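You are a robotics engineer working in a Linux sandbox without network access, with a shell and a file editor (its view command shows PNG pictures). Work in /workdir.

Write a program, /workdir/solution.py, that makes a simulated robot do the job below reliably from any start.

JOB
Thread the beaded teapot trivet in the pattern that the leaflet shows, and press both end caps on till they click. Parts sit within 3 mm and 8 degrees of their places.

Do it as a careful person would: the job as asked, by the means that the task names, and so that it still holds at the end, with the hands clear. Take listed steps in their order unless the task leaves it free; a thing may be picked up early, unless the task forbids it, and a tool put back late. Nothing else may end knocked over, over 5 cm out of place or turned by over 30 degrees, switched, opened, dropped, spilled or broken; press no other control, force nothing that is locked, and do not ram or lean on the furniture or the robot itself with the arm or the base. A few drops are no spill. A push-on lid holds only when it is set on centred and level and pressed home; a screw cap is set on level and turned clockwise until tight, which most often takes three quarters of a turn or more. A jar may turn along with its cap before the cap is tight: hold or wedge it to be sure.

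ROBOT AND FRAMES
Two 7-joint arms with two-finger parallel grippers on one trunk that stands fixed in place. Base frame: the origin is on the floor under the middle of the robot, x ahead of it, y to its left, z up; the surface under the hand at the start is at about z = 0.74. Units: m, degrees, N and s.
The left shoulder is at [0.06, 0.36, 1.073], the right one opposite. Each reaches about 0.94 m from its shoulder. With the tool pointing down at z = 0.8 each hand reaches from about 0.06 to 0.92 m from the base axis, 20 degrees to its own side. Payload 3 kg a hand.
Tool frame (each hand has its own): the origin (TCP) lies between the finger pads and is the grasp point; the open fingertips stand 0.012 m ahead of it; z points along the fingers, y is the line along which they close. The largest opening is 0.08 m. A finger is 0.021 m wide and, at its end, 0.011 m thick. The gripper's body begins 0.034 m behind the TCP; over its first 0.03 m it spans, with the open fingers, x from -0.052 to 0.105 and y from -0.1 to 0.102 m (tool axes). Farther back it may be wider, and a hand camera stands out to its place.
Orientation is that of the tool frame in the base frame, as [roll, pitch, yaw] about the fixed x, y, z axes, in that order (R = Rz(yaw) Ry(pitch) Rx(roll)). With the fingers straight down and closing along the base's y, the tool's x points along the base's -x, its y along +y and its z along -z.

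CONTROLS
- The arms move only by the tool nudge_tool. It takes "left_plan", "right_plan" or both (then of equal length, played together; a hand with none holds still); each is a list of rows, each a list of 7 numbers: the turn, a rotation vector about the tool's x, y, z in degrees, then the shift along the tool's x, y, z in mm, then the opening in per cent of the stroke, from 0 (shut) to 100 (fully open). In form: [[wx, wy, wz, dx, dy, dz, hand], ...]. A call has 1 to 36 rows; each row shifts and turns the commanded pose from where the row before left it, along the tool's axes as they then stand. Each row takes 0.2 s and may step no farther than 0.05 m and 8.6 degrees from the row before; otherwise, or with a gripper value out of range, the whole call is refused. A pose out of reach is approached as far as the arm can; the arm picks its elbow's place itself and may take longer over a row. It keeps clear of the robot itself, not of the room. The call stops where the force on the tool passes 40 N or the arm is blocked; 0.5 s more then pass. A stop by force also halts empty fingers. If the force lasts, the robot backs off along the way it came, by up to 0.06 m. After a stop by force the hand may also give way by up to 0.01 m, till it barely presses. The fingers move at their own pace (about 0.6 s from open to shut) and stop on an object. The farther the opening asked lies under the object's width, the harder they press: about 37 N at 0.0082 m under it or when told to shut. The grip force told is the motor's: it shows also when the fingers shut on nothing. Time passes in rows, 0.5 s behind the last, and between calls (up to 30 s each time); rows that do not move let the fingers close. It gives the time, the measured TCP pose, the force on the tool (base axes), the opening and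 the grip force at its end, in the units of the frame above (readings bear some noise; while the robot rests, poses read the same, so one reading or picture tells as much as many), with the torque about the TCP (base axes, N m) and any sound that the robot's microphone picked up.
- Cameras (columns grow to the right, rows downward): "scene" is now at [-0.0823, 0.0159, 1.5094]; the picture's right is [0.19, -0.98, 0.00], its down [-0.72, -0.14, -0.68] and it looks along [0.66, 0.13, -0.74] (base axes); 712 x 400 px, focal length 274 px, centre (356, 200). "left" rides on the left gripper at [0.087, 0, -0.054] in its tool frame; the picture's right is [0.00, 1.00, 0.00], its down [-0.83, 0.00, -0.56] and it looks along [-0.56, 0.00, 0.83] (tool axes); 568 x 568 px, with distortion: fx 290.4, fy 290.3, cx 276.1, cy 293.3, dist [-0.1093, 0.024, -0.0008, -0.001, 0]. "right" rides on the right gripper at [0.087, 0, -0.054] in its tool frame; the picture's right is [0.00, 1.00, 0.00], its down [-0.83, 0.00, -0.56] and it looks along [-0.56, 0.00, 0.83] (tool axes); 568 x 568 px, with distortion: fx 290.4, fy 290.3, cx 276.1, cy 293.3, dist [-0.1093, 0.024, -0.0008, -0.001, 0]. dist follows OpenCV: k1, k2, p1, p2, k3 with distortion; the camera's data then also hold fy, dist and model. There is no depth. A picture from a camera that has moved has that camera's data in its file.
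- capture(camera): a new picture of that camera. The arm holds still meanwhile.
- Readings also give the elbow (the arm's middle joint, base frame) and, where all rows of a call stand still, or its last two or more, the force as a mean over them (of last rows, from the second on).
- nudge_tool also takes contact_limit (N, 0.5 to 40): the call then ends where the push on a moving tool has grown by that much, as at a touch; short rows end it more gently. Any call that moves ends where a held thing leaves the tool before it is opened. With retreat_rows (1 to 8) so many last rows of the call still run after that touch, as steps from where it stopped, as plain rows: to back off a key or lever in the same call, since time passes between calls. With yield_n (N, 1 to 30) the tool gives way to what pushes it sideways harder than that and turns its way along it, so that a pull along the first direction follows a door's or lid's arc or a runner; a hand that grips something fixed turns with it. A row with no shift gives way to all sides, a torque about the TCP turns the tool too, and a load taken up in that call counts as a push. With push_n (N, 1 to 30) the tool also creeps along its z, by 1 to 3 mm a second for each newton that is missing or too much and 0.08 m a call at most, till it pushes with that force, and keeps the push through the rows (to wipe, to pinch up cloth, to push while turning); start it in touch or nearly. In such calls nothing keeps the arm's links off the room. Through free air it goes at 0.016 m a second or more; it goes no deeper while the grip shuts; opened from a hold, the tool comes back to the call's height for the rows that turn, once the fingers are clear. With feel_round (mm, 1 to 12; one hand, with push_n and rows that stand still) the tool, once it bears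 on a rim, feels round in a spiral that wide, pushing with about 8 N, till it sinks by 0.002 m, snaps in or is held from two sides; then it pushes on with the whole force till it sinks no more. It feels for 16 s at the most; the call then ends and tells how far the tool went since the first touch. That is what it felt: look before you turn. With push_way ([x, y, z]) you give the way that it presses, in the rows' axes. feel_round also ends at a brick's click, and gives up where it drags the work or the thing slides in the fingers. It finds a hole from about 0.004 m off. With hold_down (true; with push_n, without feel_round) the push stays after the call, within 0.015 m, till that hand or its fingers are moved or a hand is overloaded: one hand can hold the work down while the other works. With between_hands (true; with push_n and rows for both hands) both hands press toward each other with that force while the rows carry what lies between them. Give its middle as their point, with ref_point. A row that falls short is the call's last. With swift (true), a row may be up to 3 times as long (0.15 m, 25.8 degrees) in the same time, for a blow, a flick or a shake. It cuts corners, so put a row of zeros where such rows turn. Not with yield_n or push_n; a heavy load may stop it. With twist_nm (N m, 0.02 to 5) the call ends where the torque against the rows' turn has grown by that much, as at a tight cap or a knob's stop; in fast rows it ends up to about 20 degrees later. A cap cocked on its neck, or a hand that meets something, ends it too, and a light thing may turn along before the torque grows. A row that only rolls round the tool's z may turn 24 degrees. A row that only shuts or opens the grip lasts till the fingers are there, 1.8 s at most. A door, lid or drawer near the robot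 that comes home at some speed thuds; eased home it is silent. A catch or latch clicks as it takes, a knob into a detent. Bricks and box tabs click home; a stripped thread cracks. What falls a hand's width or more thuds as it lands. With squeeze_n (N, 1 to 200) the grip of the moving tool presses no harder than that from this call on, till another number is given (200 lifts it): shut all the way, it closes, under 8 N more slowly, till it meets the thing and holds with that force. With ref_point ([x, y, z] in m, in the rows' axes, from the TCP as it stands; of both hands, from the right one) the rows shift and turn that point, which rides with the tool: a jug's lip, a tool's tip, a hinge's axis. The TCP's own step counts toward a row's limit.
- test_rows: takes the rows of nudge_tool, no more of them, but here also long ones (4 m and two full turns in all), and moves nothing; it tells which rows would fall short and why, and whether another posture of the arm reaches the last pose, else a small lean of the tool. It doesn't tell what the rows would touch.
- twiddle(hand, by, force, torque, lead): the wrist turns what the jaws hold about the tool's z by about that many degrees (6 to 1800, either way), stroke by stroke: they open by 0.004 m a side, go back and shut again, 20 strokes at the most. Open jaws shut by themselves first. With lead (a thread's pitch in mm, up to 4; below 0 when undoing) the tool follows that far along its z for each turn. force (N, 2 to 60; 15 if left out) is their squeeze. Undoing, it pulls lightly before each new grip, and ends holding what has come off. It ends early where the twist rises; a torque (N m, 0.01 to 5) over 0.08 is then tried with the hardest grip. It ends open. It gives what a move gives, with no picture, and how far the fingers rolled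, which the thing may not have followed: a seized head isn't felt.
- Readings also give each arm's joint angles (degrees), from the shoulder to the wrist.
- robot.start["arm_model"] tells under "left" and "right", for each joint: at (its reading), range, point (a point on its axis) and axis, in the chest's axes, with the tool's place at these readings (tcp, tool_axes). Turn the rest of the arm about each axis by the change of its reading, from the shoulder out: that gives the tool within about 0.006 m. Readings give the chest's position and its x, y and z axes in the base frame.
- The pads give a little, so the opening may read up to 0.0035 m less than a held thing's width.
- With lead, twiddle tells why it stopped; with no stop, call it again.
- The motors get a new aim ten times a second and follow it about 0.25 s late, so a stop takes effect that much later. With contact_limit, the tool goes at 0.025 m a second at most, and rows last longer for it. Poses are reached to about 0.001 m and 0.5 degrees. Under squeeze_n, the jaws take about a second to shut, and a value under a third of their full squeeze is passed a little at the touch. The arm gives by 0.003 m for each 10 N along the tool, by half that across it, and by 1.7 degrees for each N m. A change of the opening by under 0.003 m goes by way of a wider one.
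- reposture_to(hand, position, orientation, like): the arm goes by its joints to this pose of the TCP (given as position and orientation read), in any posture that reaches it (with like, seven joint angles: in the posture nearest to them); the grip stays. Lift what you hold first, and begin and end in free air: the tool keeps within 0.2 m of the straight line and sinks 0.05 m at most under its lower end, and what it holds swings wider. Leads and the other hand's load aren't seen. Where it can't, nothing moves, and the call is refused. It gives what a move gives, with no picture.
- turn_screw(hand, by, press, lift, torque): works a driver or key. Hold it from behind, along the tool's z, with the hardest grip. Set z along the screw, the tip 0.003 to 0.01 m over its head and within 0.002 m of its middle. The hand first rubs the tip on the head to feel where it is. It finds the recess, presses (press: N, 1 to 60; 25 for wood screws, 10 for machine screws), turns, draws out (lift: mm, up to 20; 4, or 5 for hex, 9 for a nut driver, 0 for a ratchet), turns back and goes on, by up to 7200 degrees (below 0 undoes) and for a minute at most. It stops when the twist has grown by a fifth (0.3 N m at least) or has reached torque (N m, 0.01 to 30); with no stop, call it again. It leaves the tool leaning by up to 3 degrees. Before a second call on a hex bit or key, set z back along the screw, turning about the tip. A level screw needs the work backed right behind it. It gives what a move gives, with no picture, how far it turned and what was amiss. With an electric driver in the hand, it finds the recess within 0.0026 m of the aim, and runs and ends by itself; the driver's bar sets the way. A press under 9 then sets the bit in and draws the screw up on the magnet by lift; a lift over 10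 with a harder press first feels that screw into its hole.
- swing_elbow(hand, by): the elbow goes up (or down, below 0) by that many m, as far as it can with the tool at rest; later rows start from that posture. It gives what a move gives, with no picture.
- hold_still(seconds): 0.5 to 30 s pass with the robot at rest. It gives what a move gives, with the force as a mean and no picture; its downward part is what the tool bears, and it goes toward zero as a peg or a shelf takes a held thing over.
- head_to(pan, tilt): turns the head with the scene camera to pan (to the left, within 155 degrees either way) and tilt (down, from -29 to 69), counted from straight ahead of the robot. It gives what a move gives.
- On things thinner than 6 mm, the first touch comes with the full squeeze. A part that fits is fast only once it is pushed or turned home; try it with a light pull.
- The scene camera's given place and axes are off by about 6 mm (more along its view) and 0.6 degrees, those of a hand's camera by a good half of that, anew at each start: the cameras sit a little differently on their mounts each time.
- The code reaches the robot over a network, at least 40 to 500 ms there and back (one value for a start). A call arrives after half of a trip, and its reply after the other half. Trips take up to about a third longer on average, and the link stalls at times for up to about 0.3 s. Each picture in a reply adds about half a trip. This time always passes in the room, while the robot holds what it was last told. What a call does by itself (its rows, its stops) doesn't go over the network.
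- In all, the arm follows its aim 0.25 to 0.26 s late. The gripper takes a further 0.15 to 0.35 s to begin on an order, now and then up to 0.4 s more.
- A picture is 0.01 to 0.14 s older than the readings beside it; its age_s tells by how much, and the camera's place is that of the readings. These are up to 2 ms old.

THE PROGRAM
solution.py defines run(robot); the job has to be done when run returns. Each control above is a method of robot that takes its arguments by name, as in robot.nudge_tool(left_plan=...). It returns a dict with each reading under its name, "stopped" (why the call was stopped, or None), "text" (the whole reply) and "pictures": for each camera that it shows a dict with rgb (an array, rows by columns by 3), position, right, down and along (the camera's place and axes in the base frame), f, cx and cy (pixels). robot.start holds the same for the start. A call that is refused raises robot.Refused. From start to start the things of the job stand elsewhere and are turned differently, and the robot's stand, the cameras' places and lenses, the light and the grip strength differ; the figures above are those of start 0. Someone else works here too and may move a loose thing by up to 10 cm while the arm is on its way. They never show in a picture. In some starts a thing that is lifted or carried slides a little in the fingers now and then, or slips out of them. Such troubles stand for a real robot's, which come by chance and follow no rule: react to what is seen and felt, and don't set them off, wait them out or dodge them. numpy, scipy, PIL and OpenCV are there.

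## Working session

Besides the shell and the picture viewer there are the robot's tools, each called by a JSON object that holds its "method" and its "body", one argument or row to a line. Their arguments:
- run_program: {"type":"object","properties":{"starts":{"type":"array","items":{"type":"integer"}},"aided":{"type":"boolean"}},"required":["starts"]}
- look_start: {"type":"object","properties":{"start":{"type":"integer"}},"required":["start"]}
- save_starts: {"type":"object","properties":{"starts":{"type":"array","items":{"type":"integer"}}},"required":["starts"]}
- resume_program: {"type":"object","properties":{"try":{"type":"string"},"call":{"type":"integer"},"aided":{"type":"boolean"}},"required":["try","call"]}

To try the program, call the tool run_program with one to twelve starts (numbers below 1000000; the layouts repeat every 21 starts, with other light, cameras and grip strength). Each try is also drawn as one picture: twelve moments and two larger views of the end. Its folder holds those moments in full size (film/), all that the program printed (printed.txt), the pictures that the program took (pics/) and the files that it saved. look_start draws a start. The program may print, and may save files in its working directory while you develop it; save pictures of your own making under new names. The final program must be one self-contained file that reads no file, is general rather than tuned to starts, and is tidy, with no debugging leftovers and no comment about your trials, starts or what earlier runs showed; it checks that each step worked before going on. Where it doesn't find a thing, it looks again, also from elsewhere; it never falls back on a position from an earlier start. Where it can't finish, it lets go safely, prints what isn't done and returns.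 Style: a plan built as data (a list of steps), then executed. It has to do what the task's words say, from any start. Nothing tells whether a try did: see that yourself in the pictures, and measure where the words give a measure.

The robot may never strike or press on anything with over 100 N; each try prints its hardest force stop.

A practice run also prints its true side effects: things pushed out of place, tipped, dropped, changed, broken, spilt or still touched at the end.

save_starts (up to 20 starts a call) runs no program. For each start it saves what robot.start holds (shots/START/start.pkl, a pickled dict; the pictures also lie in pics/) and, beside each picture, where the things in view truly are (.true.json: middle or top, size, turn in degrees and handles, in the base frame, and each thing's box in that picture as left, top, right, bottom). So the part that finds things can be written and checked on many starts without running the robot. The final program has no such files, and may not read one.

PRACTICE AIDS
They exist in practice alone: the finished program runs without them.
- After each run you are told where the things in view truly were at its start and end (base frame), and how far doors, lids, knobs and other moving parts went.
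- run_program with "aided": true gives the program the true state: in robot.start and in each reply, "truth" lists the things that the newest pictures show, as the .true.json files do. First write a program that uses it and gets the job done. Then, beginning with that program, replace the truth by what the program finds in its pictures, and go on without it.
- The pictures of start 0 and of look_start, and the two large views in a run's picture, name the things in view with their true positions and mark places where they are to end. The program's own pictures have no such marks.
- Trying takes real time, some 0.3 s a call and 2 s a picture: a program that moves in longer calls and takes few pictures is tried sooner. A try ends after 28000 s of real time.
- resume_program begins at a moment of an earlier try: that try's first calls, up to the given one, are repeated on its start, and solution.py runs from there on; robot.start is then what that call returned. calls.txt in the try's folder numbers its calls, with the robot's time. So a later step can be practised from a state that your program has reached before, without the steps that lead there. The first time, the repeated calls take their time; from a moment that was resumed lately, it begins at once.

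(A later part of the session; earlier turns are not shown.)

```bash
cd /workdir && ls -la . src dev && cat src/a_head.py src/b_view.py
```

```text
.:
total 48
drwxr-xr-x  8 agent agent  4096 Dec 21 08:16 .
drwxr-xr-x 22 root  root   4096 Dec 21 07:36 ..
drwxr-xr-x  2 agent agent  4096 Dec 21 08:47 dev
drwxr-xr-x  2 agent agent  4096 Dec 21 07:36 pics
drwxr-xr-x 21 agent agent  4096 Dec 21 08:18 runs
drwxr-xr-x 22 agent agent  4096 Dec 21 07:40 shots
-rw-r--r--  1 agent agent 13288 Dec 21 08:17 solution.py
drwxr-xr-x  2 agent agent  4096 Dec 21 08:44 src
drwxr-xr-x  3 agent agent  4096 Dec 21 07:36 start0

dev:
total 96
drwxr-xr-x 2 agent agent  4096 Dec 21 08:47 .
drwxr-xr-x 8 agent agent  4096 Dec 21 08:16 ..
-rw-r--r-- 1 agent agent  2444 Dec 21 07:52 ba.py
-rw-r--r-- 1 agent agent  2349 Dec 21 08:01 base0.py
-rw-r--r-- 1 agent agent  1167 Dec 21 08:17 collect.py
-rw-r--r-- 1 agent agent   702 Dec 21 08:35 frames.pkl
-rw-r--r-- 1 agent agent  1417 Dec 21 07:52 geo.py
-rw-r--r-- 1 agent agent  1110 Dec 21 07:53 geo2.py
-rw-r--r-- 1 agent agent  1426 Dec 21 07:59 geo3.py
-rw-r--r-- 1 agent agent  1192 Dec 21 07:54 layouts.py
-rw-r--r-- 1 agent agent   429 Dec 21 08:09 leaf.py
-rw-r--r-- 1 agent agent  1795 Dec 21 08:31 lib.py
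-rw-r--r-- 1 agent agent  1304 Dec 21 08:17 logger.py
-rw-r--r-- 1 agent agent  1609 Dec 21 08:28 mounts.pkl
-rw-r--r-- 1 agent agent  1145 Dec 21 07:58 sheet.py
-rw-r--r-- 1 agent agent  2917 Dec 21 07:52 vis0.py
-rw-r--r-- 1 agent agent 30112 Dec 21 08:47 worlds.pkl

src:
total 64
drwxr-xr-x 2 agent agent 4096 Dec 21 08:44 .
drwxr-xr-x 8 agent agent 4096 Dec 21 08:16 ..
-rw-r--r-- 1 agent agent 5742 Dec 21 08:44 a_head.py
-rw-r--r-- 1 agent agent 5182 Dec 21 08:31 b_view.py
-rw-r--r-- 1 agent agent 9701 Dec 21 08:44 c_round.py
-rw-r--r-- 1 agent agent 8167 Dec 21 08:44 d_frame.py
-rw-r--r-- 1 agent agent 7449 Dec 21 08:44 e_arm.py
-rw-r--r-- 1 agent agent 9527 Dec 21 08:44 f_world.py
"""Threads the beaded teapot trivet as its leaflet shows and presses both end caps on.

Lengths are in m, angles in degrees, positions in the base frame.  A hand's pose is
[x, y, z, yaw, pitch, roll], with all angles zero for fingers that point straight down.
"""
from dataclasses import dataclass, field
from itertools import combinations, islice, product

import cv2
import numpy as np
from scipy.optimize import least_squares
from scipy.spatial.transform import Rotation

# ---------------------------------------------------------------- the kit


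@dataclass(frozen=True)
class Kind:
    """A sort of part.  `tint` is its colour against the board's: log red/green, blue/green and green."""
    name: str
    shape: str
    width: float
    height: float
    tint: tuple


RED = Kind("red bead", "bead", 0.0244, 0.022, (1.30, -0.17, -1.05))
CREAM = Kind("cream bead", "bead", 0.0244, 0.022, (0.38, -0.17, 0.15))
BLACK = Kind("black bead", "bead", 0.0244, 0.022, (0.31, 0.06, -1.20))
GREEN = Kind("green bead", "bead", 0.0244, 0.022, (-0.40, -0.33, -0.30))
CAP = Kind("end cap", "cap", 0.0197, 0.018, (0.68, -0.37, -0.80))
PALE_BAR = Kind("thin pale bar", "bar", 0.020, 0.010, (0.55, -0.57, 0.00))
DARK_BAR = Kind("thick dark bar", "bar", 0.020, 0.016, (0.72, -0.41, -0.70))
ROD = Kind("rod", "rod", 0.006, 0.0, (0.57, -0.57, -0.25))
ROUND_KINDS = (RED, CREAM, BLACK, GREEN, CAP)
BAR_KINDS = (PALE_BAR, DARK_BAR)

TABLE_Z = 0.740
BOARD_Z = 0.752
BOARD_HALF = np.array([0.180, 0.410])
JIG_HALF = np.array([0.030, 0.091])
JIG_Z = 0.765
BASE_Z = 0.768
BAR_LENGTH = 0.152
HOLE_RADIUS = 0.0038
ROD_RADIUS = 0.003
ROD_OFFSETS = np.array([0.054, 0.018, -0.018, -0.054])
ROD_TIPS = np.array([0.8945, 0.880, 0.880, 0.8945])

# What stands on and behind the board, measured from the board's middle.
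JIG_PLACE = np.array([-0.030, 0.0])
PEGS = [(x, side * y) for x in (0.0, -0.060, -0.120) for y in (0.165, 0.223, 0.281) for side in (-1, 1)
        if (x, y) != (0.0, 0.281)]
ROPES = [(0.213, 0.057, 0.281, 0.0078), (0.213, 0.041, 0.299, 0.0032), (0.213, -0.327, -0.014, 0.0078),
         (0.213, -0.346, 0.004, 0.0032), (0.243, -0.203, 0.203, 0.0078)]  # x, from y, to y, radius
LEAFLET_X = 0.300

# The leaflet, from the bottom up: a part and its rod, counted from the left; a bar goes on all four.
PATTERN = [(RED, 0), (CREAM, 1), (CREAM, 2), (RED, 3),
           (BLACK, 0), (GREEN, 1), (GREEN, 2), (BLACK, 3),
           (PALE_BAR, None),
           (BLACK, 0), (GREEN, 1), (GREEN, 2), (BLACK, 3),
           (RED, 0), (CREAM, 1), (CREAM, 2), (RED, 3),
           (DARK_BAR, None),
           (CAP, 0), (CAP, 3)]

# ---------------------------------------------------------------- geometry

UP = np.array([0.0, 0.0, 1.0])
DOWN = np.diag([-1.0, 1.0, -1.0])


def unit(v):
    v = np.asarray(v, float)
    return v / np.maximum(np.linalg.norm(v, axis=-1, keepdims=True), 1e-12)


def dot(a, b):
    return np.sum(a * b, axis=-1)


def wrap(angle):
    return (angle + 180.0) % 360.0 - 180.0


def angle_between(a, b):
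    return np.degrees(np.arccos(np.clip(dot(a, b), -1, 1)))


def across(direction):
    """Two unit vectors square to a direction and to each other."""
    first = unit(np.cross(direction, [0.36, 0.93, 0.07]))
    return first, np.cross(direction, first)


def circle(direction, count):
    """Unit vectors evenly round a direction."""
    first, second = across(direction)
    angle = np.arange(count)[:, None] * 2 * np.pi / count
    return first[..., None, :] * np.cos(angle) + second[..., None, :] * np.sin(angle)


def nearest_rotation(matrix):
    u, _, vt = np.linalg.svd(matrix)
    return u @ vt


def plane_grid(low, high, z, step):
    x, y = np.meshgrid(np.arange(low[0], high[0], step), np.arange(low[1], high[1], step), indexing="ij")
    return np.stack([x, y, np.full_like(x, z)], -1)


def tool_axes(pose):
    return Rotation.from_euler("ZYX", np.asarray(pose)[..., 3:], degrees=True).as_matrix() @ DOWN


def pose_from(position, axes, yaw_near):
    yaw, pitch, roll = Rotation.from_matrix(axes @ DOWN).as_euler("ZYX", degrees=True)
    return np.array([*position, yaw_near + wrap(yaw - yaw_near), pitch, roll])


def shifted(pose, shift):
    return np.concatenate([pose[:3] + shift, pose[3:]])


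def at_height(pose, z):
    return shifted(pose, UP * (z - pose[2]))


def hand_boxes(gap, closed_gap=None):
    """The hand as boxes in its tool frame, [low corner, high corner].  The fingers sweep to `closed_gap`."""
    inner, face = (gap if closed_gap is None else closed_gap) / 2, gap / 2
    finger = np.array([[[-0.0095, inner, -0.008], [0.0095, face + 0.0150, 0.0115]],
                       [[-0.0105, inner, -0.016], [0.0105, face + 0.0210, -0.008]],
                       [[-0.0105, inner + 0.004, -0.036], [0.0105, face + 0.0265, -0.016]]])
    other = finger * [1, -1, 1]
    body = np.array([[[-0.021, -0.102, -0.070], [0.021, 0.102, -0.035]],
                     [[-0.031, -0.102, -0.110], [0.031, 0.102, -0.070]],
                     [[-0.052, -0.017, -0.087], [-0.020, 0.017, -0.046]],
                     [[0.078, -0.014, -0.081], [0.111, 0.014, -0.047]],
                     [[0.020, -0.008, -0.102], [0.085, 0.008, -0.066]],
                     [[-0.025, -0.100, -0.155], [0.025, 0.100, -0.110]]])
    return np.concatenate([finger, np.stack([other.min(1), other.max(1)], 1), body])


def crosses_box(start, ends, box):
    """Whether the lines from a point to other points pass through a box."""
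    span = ends - start
    span = np.where(np.abs(span) < 1e-9, 1e-9, span)
    first, second = (box[0] - start) / span, (box[1] - start) / span
    enter, leave = np.minimum(first, second).max(-1), np.maximum(first, second).min(-1)
    return (enter < leave) & (enter < 1) & (leave > 0)
# ---------------------------------------------------------------- cameras

CAMERA_PLACE = np.array([0.087, 0.0, -0.054])
CAMERA_AXES = nearest_rotation(np.column_stack([[0, 1, 0], [-0.8271, 0, -0.5621], [-0.5621, 0, 0.8271]]))
TINT_SPREAD = np.array([0.17, 0.11, 0.45])


class View:
    """One picture with its camera.  `mount` corrects how a hand's camera really sits."""

    def __init__(self, picture, mount=None, gap=0.08):
        self.rgb = picture["rgb"].astype(np.float32)
        self.focal = np.array([picture["f"], picture.get("fy", picture["f"])])
        self.centre = np.array([picture["cx"], picture["cy"]])
        self.dist = np.array(picture.get("dist", np.zeros(5)), float)
        self.given_axes = nearest_rotation(np.column_stack([picture[k] for k in ("right", "down", "along")]))
        self.given_place = np.array(picture["position"], float)
        self.tool_axes = self.given_axes @ CAMERA_AXES.T
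        self.tool_place = self.given_place - self.tool_axes @ CAMERA_PLACE
        self.gap = gap
        self.blockers = []
        self.tints = None
        self.set_mount(np.zeros(6) if mount is None else mount)

    def set_mount(self, mount):
        self.axes = self.given_axes @ Rotation.from_rotvec(mount[:3]).as_matrix()
        self.place = self.given_place + self.given_axes @ mount[3:]

    def pixels(self, points):
        """Pixels of points, and whether each lies in the picture."""
        local = (points - self.place) @ self.axes
        depth = np.maximum(local[..., 2], 1e-4)
        x, y = local[..., 0] / depth, local[..., 1] / depth
        r2 = np.minimum(x * x + y * y, 9.0)
        k1, k2, p1, p2, k3 = self.dist
        scale = 1 + r2 * (k1 + r2 * (k2 + r2 * k3))
        u = self.focal[0] * (x * scale + 2 * p1 * x * y + p2 * (r2 + 2 * x * x)) + self.centre[0]
        v = self.focal[1] * (y * scale + p1 * (r2 + 2 * y * y) + 2 * p2 * x * y) + self.centre[1]
        rows, columns = self.rgb.shape[:2]
        inside = (u > 1) & (u < columns - 2) & (v > 1) & (v < rows - 2)
        return np.stack([u, v], -1), inside

    def sample(self, image, points):
        """The image's values where the points appear."""
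        uv, _ = self.pixels(points)
        flat = np.clip(uv, -9, 9999).reshape(-1, 2).astype(np.float32)
        count = len(flat)
        flat = np.pad(flat, ((0, 512 - count % 512), (0, 0))).reshape(-1, 512, 2)
        values = cv2.remap(image, flat, None, cv2.INTER_LINEAR, borderMode=cv2.BORDER_REPLICATE)
        return values.reshape(-1, *image.shape[2:])[:count].reshape(uv.shape[:-1] + image.shape[2:])

    def to_tool(self, points):
        return (points - self.tool_place) @ self.tool_axes

    def from_tool(self, points):
        return points @ self.tool_axes.T + self.tool_place

    def sees(self, points):
        """Whether points lie in the picture, with neither the hand nor the trivet in front of them."""
        clear = self.pixels(points)[1]
        for box in hand_boxes(self.gap)[:7]:
            clear = clear & ~crosses_box(self.to_tool(self.place), self.to_tool(points), box)
        for box in self.blockers:
            clear = clear & ~crosses_box(self.place, points, box)
        return clear

    def on_plane(self, ray, z):
        return self.place + ray * (z - self.place[2]) / min(ray[2], -1e-3)

    def teal(self):
        hsv = cv2.cvtColor(cv2.GaussianBlur(self.rgb, (0, 0), 1.0) / 255, cv2.COLOR_RGB2HSV)
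        hue, saturation, value = np.moveaxis(hsv, -1, 0)
        return ((hue > 140) & (hue < 215) & (saturation > 0.14) & (value > 0.14)).astype(np.float32)

    def balance(self, board, reference=None):
        """Turns the colours into tints against the board's colour, which it returns."""
        grid = plane_grid(board - BOARD_HALF, board + BOARD_HALF, BOARD_Z, 0.006)
        grid = grid[self.pixels(grid)[1] & (self.sample(self.teal(), grid) > 0.9)]
        if len(grid) > 30 or reference is None:
            reference = np.median(self.sample(self.rgb, grid), axis=0) if len(grid) else self.rgb.mean((0, 1))
        red, green, blue = np.moveaxis(np.log((cv2.GaussianBlur(self.rgb, (0, 0), 0.7) + 4) / (reference + 4)), -1, 0)
        self.tints = np.dstack([red - green, blue - green, green]).astype(np.float32)
        return reference


def likeness(tints, kind):
    """How much tints look like a kind of part, from 0 to 1."""
    return np.exp(-0.5 * np.sum(((tints - kind.tint) / TINT_SPREAD) ** 2, axis=-1)).astype(np.float32)


def find_board(views, step):
    """The middle of the teal work board, or None."""
    grid = plane_grid((0.2, -0.8), (1.2, 0.9), BOARD_Z, step)
    teal, seen = np.zeros(grid.shape[:2]), np.zeros(grid.shape[:2])
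    for view in views:
        inside = view.pixels(grid)[1]
        teal += inside * view.sample(view.teal(), grid)
        seen += inside
    share = np.minimum(2.5 * teal / np.maximum(seen, 1), 1)
    size = np.round(2 * BOARD_HALF / step).astype(int)
    cover = cv2.blur(np.where(seen > 0, share, 0.5), (size[1], size[0]), borderType=cv2.BORDER_CONSTANT)
    best = np.unravel_index(cover.argmax(), cover.shape)
    return grid[best][:2] - (1 - size % 2) * step / 2 if cover[best] > 0.6 else None
```

```bash
cd /workdir && cat src/c_round.py src/d_frame.py
```

```text
# ---------------------------------------------------------------- seeing beads and caps


def edge_strength(colours, per_pixel):
    """Contrast per pixel along the last but one axis, with a change of hue counted double."""
    slope = np.gradient(colours, axis=-2) * per_pixel
    grey = slope.mean(-1, keepdims=True)
    return np.sqrt(grey[..., 0] ** 2 + 4 * np.sum((slope - grey) ** 2, axis=-1))


def fit_circle(view, centre, normal, radius, slack, roughness):
    """Fits a circle in a plane to the picture's edges: its middle, its radius, and the share of it that shows."""
    spokes = 60
    pixel = np.linalg.norm(centre - view.place) / view.focal[0]
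    angle = np.arange(spokes) * 2 * np.pi / spokes
    design = np.column_stack([np.cos(angle), np.sin(angle), np.ones(spokes)])
    index = np.arange(spokes)
    tolerance = max(0.4 * pixel, roughness)
    for band in (max(slack, 3 * pixel), max(0.1 * radius, 2.5 * pixel)):
        radii = radius + np.arange(-band, band + pixel / 8, pixel / 4)
        colours = view.sample(view.rgb, centre + circle(normal, spokes)[:, None] * np.maximum(radii, 0)[:, None])
        colours = cv2.GaussianBlur(colours, (0, 0), sigmaX=2.0, sigmaY=0.6, borderType=cv2.BORDER_REPLICATE)
        edge = edge_strength(colours, 4)
        steps = np.linspace(-band, band, 21)
        trials = np.array(list(product(steps, steps, radius + steps[6:15])))
        trials = trials[np.hypot(trials[:, 0], trials[:, 1]) + np.abs(trials[:, 2] - radius) <= band]
        columns = np.round((trials @ design.T - radii[0]) / (pixel / 4)).astype(int).clip(0, len(radii) - 1)
        fit = trials[np.sqrt(edge)[index, columns].mean(1).argmax()]
        peak = (edge * np.exp(-((radii - (design @ fit)[:, None]) / (2 * pixel)) ** 2)).argmax(1)
        for _ in range(4):
            peak = peak.clip(1, len(radii) - 2)
            peak += np.argmax([edge[index, peak + k] for k in (-1, 0, 1)], axis=0) - 1
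        peak = peak.clip(1, len(radii) - 2)
        before, top, after = (edge[index, peak + k] for k in (-1, 0, 1))
        found = radii[peak] + np.clip(0.5 * (after - before) / (2 * top - before - after + 1e-6), -1, 1) * pixel / 4
        for _ in range(6):
            weight = np.minimum(top / 4, 1) / (1 + ((found - design @ fit) / tolerance) ** 2)
            fit = np.linalg.lstsq(design * weight[:, None], found * weight, rcond=None)[0]
        first, second = across(normal)
        centre, radius = centre + fit[0] * first + fit[1] * second, max(fit[2], pixel)
    return centre, radius, np.mean((np.abs(found - design @ fit) < 2 * tolerance) & (top > 1.5))


@dataclass
class Sighting:
    """A round part's outline in one picture: the way to its middle, and how far its size says it is."""
    kind: Kind
    view: View
    local_ray: np.ndarray
    distance: float
    support: float

    @property
    def ray(self):
        return self.view.axes @ self.local_ray

    @property
    def point(self):
        return self.view.place + self.ray * self.distance

    def miss(self, point):
        return np.linalg.norm(np.cross(point - self.view.place, self.ray))

    def is_clear(self):
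        rim = self.point + circle(self.ray, 12) * self.kind.width / 2
        return (self.support > 0.74 and self.view.sees(rim).mean() > 0.8
                and blob_score(self.view, self.kind, self.point) > 0.3)


def fit_outline(view, kind, centre, slack=0.0037):
    """Fits the outline of a bead or cap near where it is thought to be."""
    roughness = 0.0003 if kind is CAP else 0.00025
    centre, radius, support = fit_circle(view, centre, unit(centre - view.place), kind.width / 2, slack, roughness)
    distance = kind.width / 2 / np.sin(np.arctan(radius / np.linalg.norm(centre - view.place)))
    return Sighting(kind, view, unit(centre - view.place) @ view.axes, distance, support)


def blob_score(view, kind, centres):
    """How far parts at these places would have their colour just inside their outline and another outside."""
    outward = circle(unit(centres - view.place), 16) * kind.width / 2
    core, inner, outer = (view.sample(view.tints, centres[..., None, :] + outward * k) for k in (0.4, 0.78, 1.22))
    change = 1 - np.exp(-0.5 * np.sum(((inner - outer) / (0.14, 0.12, 0.28)) ** 2, axis=-1))
    rim = np.sqrt(likeness(inner, kind)) * change
    return rim.mean(-1) * np.sqrt(np.sqrt(likeness(core, kind)).mean(-1))


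def on_board(board, places, inset=0.0):
    return np.all(np.abs(places[..., :2] - board) < BOARD_HALF - inset, axis=-1)


def resting_height(kind, board, places):
    """The height of the middle of a round part that lies at these places."""
    return np.where(on_board(board, places, -0.003), BOARD_Z + kind.height / 2, TABLE_Z + kind.width / 2)


def peaks(places, score, least, apart):
    """The best places in turn, each well apart from the better ones."""
    while len(places) and score.max() > least:
        place = places[score.argmax()]
        yield place
        keep = np.linalg.norm(places - place, axis=1) > apart
        places, score = places[keep], score[keep]


def search_grid(view, board, step, reach=0.40):
    """Places on the board and on the table round it that a picture shows from near enough."""
    grid = plane_grid(board - BOARD_HALF - (0.01, 0.03), board + BOARD_HALF + (0.12, 0.14), BOARD_Z, step)
    return grid[(np.linalg.norm(grid - view.place, axis=-1) < reach) & view.pixels(grid)[1]]


def find_round_parts(view, board, taken):
    """All beads and caps that one picture shows.  `taken` tells of places where none can lie."""
    grid = search_grid(view, board, 0.0025)
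    grid[:, 2] = resting_height(RED, board, grid)
    found = []
    for kind in ROUND_KINDS:
        places = grid[view.sample(cv2.GaussianBlur(likeness(view.tints, kind), (0, 0), 4), grid) > 0.2]
        places = places[view.sees(places) & ~taken(places)]
        for place in peaks(places, blob_score(view, kind, places), 0.3, 0.016):
            sighting = fit_outline(view, kind, place)
            if abs(sighting.distance / np.linalg.norm(place - view.place) - 1) < 0.12 and sighting.is_clear():
                found.append(sighting)
    return found


def locate(sightings, board):
    """Where the lines of sight meet, drawn toward the height at which the part would rest."""
    last = sightings[-1]
    guess = last.view.on_plane(last.ray, BOARD_Z + 0.006)
    height = resting_height(last.kind, board, guess)
    rows, values = [UP / 0.0015], [height / 0.0015]
    for sighting in sightings:
        for side in across(sighting.ray):
            rows.append(side / (0.002 * sighting.distance))
            values.append(rows[-1] @ sighting.view.place)
        rows.append(sighting.ray / (0.04 * sighting.distance))
        values.append(rows[-1] @ sighting.point)
    return np.linalg.lstsq(np.array(rows), np.array(values), rcond=None)[0]


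def hole_axis(kind, centre, views):
    """A bead's or cap's axis, and how well its hole shows.  A cap's hole is at the axis's lower end."""
    count = np.arange(3000) + 0.5
    height, angle = 1 - 2 * count / len(count), count * np.pi * (3 - np.sqrt(5))
    ways = np.column_stack([np.sqrt(1 - height ** 2) * np.cos(angle), np.sqrt(1 - height ** 2) * np.sin(angle), height])
    depth, radius = (0.0078, 0.003) if kind is CAP else (0.0106, HOLE_RADIUS)
    total, weights = np.zeros(len(ways)), np.zeros(len(ways))
    for view, sign in product(views, (-1,) if kind is CAP else (-1, 1)):
        mouths = centre + sign * depth * ways
        facing = dot(sign * ways, unit(view.place - mouths))
        inner, outer = (view.sample(view.tints[..., 2], mouths[:, None] + circle(ways, 12) * radius * k)
                        for k in (0.6, 1.55))
        contrast = np.sort(outer - inner, axis=1)[:, :8].mean(1)
        weight = np.clip(facing - 0.2, 0, 0.5) * view.sees(mouths) * 0.2 / np.linalg.norm(centre - view.place)
        total, weights = total + weight * contrast, weights + weight
    score = total / (weights + 0.2)
    best = ways[score.argmax()]
    weight = np.maximum(score - 0.8 * score.max(), 0) * (ways @ best > 0.95)
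    axis = unit(weight @ ways + 1e-9 * best)
    return (axis if kind is CAP or axis[2] > 0 else -axis), score.max()


def calibrate(sightings, board):
    """How a hand's camera sits on its mount, from beads on the board seen from several sides."""
    places, pairs = [], []
    for sighting in sightings:
        place = sighting.view.on_plane(sighting.ray, BOARD_Z + sighting.kind.height / 2)
        if sighting.kind is CAP or not on_board(board, place, 0.01):
            continue
        same = [i for i, (kind, p) in enumerate(places) if kind is sighting.kind and np.linalg.norm(p - place) < 0.022]
        if not same:
            places.append((sighting.kind, place))
        pairs.append((same[0] if same else len(places) - 1, sighting))
    if len(pairs) - len(places) < 8:
        return None
    index = np.array([i for i, _ in pairs])
    axes = np.array([s.view.given_axes for _, s in pairs])
    origins = np.array([s.view.given_place for _, s in pairs])
    rays = np.array([s.local_ray for _, s in pairs])
    guess = np.array([place for _, place in places])

    def misses(values):
        mount, points = values[:6], guess + values[6:].reshape(-1, 3)
        local = np.einsum("nij,ni->nj", axes, points[index] - origins) - mount[3:]
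        angles = np.cross(unit(local @ Rotation.from_rotvec(mount[:3]).as_matrix()), rays)
        return np.concatenate([angles.ravel() / 0.0008, values[8::3] / 0.0003, mount / 0.02])

    rough = least_squares(misses, np.zeros(6 + guess.size), loss="soft_l1", x_scale=1e-3).x
    return least_squares(misses, rough, loss="cauchy", x_scale=1e-3).x[:6]
# ---------------------------------------------------------------- seeing the rods and the bars


def row_way(frame):
    """The direction of the row of rods.  A frame is [x, y, turn] of that row's middle."""
    return np.array([-np.sin(np.radians(frame[2])), np.cos(np.radians(frame[2])), 0.0])


def rod_point(frame, rod, z):
    return np.array([frame[0], frame[1], z]) + ROD_OFFSETS[rod] * row_way(frame)


def fit_frame(views, guess, covered, search):
    """Finds the row of rods within `search` of a guess, from their sides above the heights `covered`."""
    step = 0.00025
    shifts = np.arange(-1.5 * search - 0.012, 1.5 * search + 0.012, step)
    half = round(ROD_RADIUS / step)
    responses, slopes = [], []
    for view, rod in product(views, range(4)):
        heights = np.arange(ROD_TIPS[rod] - 0.006, max(covered[rod] + 0.002, ROD_TIPS[rod] - 0.07), -0.003)
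        points = np.array([rod_point(guess, rod, z) for z in heights]).reshape(-1, 3)
        points = points[view.sees(points) & (np.linalg.norm(points - view.place, axis=1) < 0.3)]
        points = points[unit(view.place - points)[:, 2] < 0.95]
        if len(points):
            sideways = unit(np.cross(points - view.place, UP))
            line = points[:, None] + sideways[:, None] * shifts[:, None]
            colours = cv2.GaussianBlur(view.sample(view.rgb, line), (0, 0), sigmaX=1.5, sigmaY=0.6)
            edge = edge_strength(colours, 1.0)
            wood = likeness(view.sample(view.tints, line), ROD) ** 0.3
            responses.append(np.sqrt(np.roll(edge, half, 1) * np.roll(edge, -half, 1)) * wood)
            swing = np.radians(np.cross(UP, ROD_OFFSETS[rod] * row_way(guess)))
            slopes.append(np.column_stack([sideways[:, :2], sideways @ swing]))
    if not responses:
        return None
    responses, slopes = np.concatenate(responses), np.concatenate(slopes)
    index = np.arange(len(slopes))
    moves = np.arange(-search, search + 1e-6, 0.001)
    trials = np.array(list(product(moves, moves, np.arange(-4.0, 4.1))))
    columns = np.round((trials @ slopes.T - shifts[0]) / step).astype(int).clip(0, len(shifts) - 1)
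    fit = trials[np.sqrt(responses)[index, columns].mean(1).argmax()]
    near = responses ** 2 * (np.abs(shifts - (slopes @ fit)[:, None]) < 0.0015)
    strength = np.sqrt(near.max(1))
    near = np.maximum(near - 0.5 * near.max(1, keepdims=True), 0) + 1e-12
    found = near @ shifts / near.sum(1)
    for _ in range(6):
        weight = np.minimum(strength / 3, 1) / (1 + ((found - slopes @ fit) / 0.0004) ** 2)
        hold = np.diag([0.3, 0.3, 0.0003])
        fit = np.linalg.lstsq(np.vstack([slopes * weight[:, None], hold]), np.r_[found * weight, 0, 0, 0], rcond=None)[0]
    note('frame', guess + fit, len(weight), np.mean(weight > 0.5), np.median(np.abs(found - slopes @ fit)))
    return guess + fit if np.mean(weight > 0.5) > 0.35 else None


def bar_axes(way, normal=UP):
    """A bar's own axes: along its length, across it, and through its holes."""
    side = unit(np.cross(normal, way))
    return np.column_stack([way, side, np.cross(way, side)])


def hole_mouths(kind, centre, axes):
    return centre + ROD_OFFSETS[:, None] * axes[..., None, :, 0] + kind.height / 2 * axes[..., None, :, 2]


def hole_score(view, kind, mouths, normal=UP):
    """How far the picture has dark spots in a bar's wood at these places."""
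    ring = circle(normal, 12)
    inner, outer = (view.sample(view.tints, mouths[..., None, :] + ring * radius) for radius in (0.0018, 0.0066))
    contrast = np.sort(outer[..., 2] - inner[..., 2], axis=-1)[..., :8].mean(-1)
    return np.clip(contrast / 0.5, 0, 1) * np.sqrt(likeness(outer, kind)).mean(-1)


def find_bar(view, kind, board, taken):
    """A bar that lies flat, by its row of holes: middle and axes, or None."""
    grid = search_grid(view, board, 0.0015, reach=0.36)
    grid[:, 2] = BOARD_Z + kind.height
    places = grid[view.sample(cv2.GaussianBlur(likeness(view.tints, kind), (0, 0), 4), grid) > 0.15]
    places = places[view.sees(places) & ~taken(places)]
    holes = np.array(list(islice(peaks(places, hole_score(view, kind, places), 0.2, 0.012), 20)))
    best, least = None, 2.9
    for first, second in combinations(holes, 2):
        span = np.linalg.norm(second - first)
        for apart in (1, 2, 3):
            if abs(span / (apart * 0.036) - 1) > 0.12:
                continue
            pitch = (second - first) / apart
            for before in range(4 - apart):
                mouths = first + (np.arange(4)[:, None] - before) * pitch
                hit = np.linalg.norm(mouths[:, None] - holes, axis=-1).min(1) < 0.004
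                body = mouths.mean(0) + np.array([-1.9, -1, 0, 1, 1.9])[:, None] * pitch
                wood = np.sqrt(likeness(view.sample(view.tints, body), kind))
                score = hit.sum() + wood.mean() - 0.6
                if score > least and (hit.all() or wood[[0, -1]].min() > 0.45 and view.sees(body).all()):
                    middle = view.place + (mouths.mean(0) - view.place) * 0.036 / np.linalg.norm(pitch)
                    best, least = (middle - UP * kind.height / 2, bar_axes(unit(pitch))), score
    return best


def sight_holes(view, kind, centre, axes, slack=0.003):
    """The holes of a bar that show near where they are thought to be: [(hole's number, line of sight)]."""
    found = []
    for number, mouth in enumerate(hole_mouths(kind, centre, axes)):
        rim = mouth + circle(axes[:, 2], 8) * 0.005
        if view.sees(rim).all() and unit(view.place - mouth) @ axes[:, 2] > 0.33:
            steps = np.arange(-slack, slack + 1e-6, 0.001)
            near = mouth + np.array(list(product(steps, steps))) @ axes[:, :2].T
            score = hole_score(view, kind, near, axes[:, 2])
            weight = np.maximum(score - 0.9 * score.max(), 0) + 1e-9
            middle, radius, support = fit_circle(view, weight @ near / weight.sum(), axes[:, 2], HOLE_RADIUS, 0.0015, 0.0002)
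            if score.max() > 0.15 and support > 0.6 and abs(radius / HOLE_RADIUS - 1) < 0.3:
                found.append((number, view.place, unit(middle - view.place)))
    return found


def fit_bar(kind, centre, axes, holes, leeway):
    """Moves a bar so that its holes lie on the lines of sight.  `leeway` is how far it may shift and turn."""
    numbers, places, rays = (np.array(column) for column in zip(*holes))

    def moved(values):
        return centre + axes @ values[:3], axes @ Rotation.from_rotvec([0, *values[3:]], degrees=True).as_matrix()

    def misses(values):
        angles = np.cross(unit(hole_mouths(kind, *moved(values * leeway))[numbers] - places), rays)
        return np.concatenate([angles.ravel() / 0.0015, values])

    centre_now, axes_now = moved(least_squares(misses, np.zeros(5), loss="cauchy").x * leeway)
    missed = np.linalg.norm(np.cross(hole_mouths(kind, centre_now, axes_now)[numbers] - places, rays), axis=1)
    return centre_now, axes_now, [hole for hole, miss in zip(holes, missed) if miss < 0.0015]


def bar_end_heights(view, kind, frame, seat):
    """How far each end of a threaded bar is above its seat, seen from the front; None where it is not seen."""
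    way = row_way(frame)
    front = unit(np.cross(UP, way))
    front *= np.sign(front @ (view.place - rod_point(frame, 0, seat)))
    lifts = np.arange(-0.008, 0.09, 0.0005)
    lower, upper = front * 0.01 - UP * kind.height / 2, -front * 0.01 + UP * kind.height / 2
    shares = np.array([-0.2, -0.1, 0.1, 0.2, 0.5, 0.8, 0.9, 1.1, 1.2])[:, None]
    weights = np.array([-0.25, -0.25, 0.2, 0.2, 0.2, 0.2, 0.2, -0.25, -0.25])
    heights = []
    for side in (1, -1):
        ends = np.array([frame[0], frame[1], seat]) + side * np.array([0.070, 0.073])[:, None] * way
        points = ends[:, None, None] + lifts[:, None, None] * UP + lower + shares * (upper - lower)
        score = (likeness(view.sample(view.tints, points), kind) ** 0.25 * view.sees(points)).mean(0) @ weights
        weight = np.maximum(score - 0.9 * score.max(), 0) * (np.abs(lifts - lifts[score.argmax()]) < 0.005)
        heights.append(weight @ lifts / weight.sum() if score.max() > 0.35 else None)
    return heights
```

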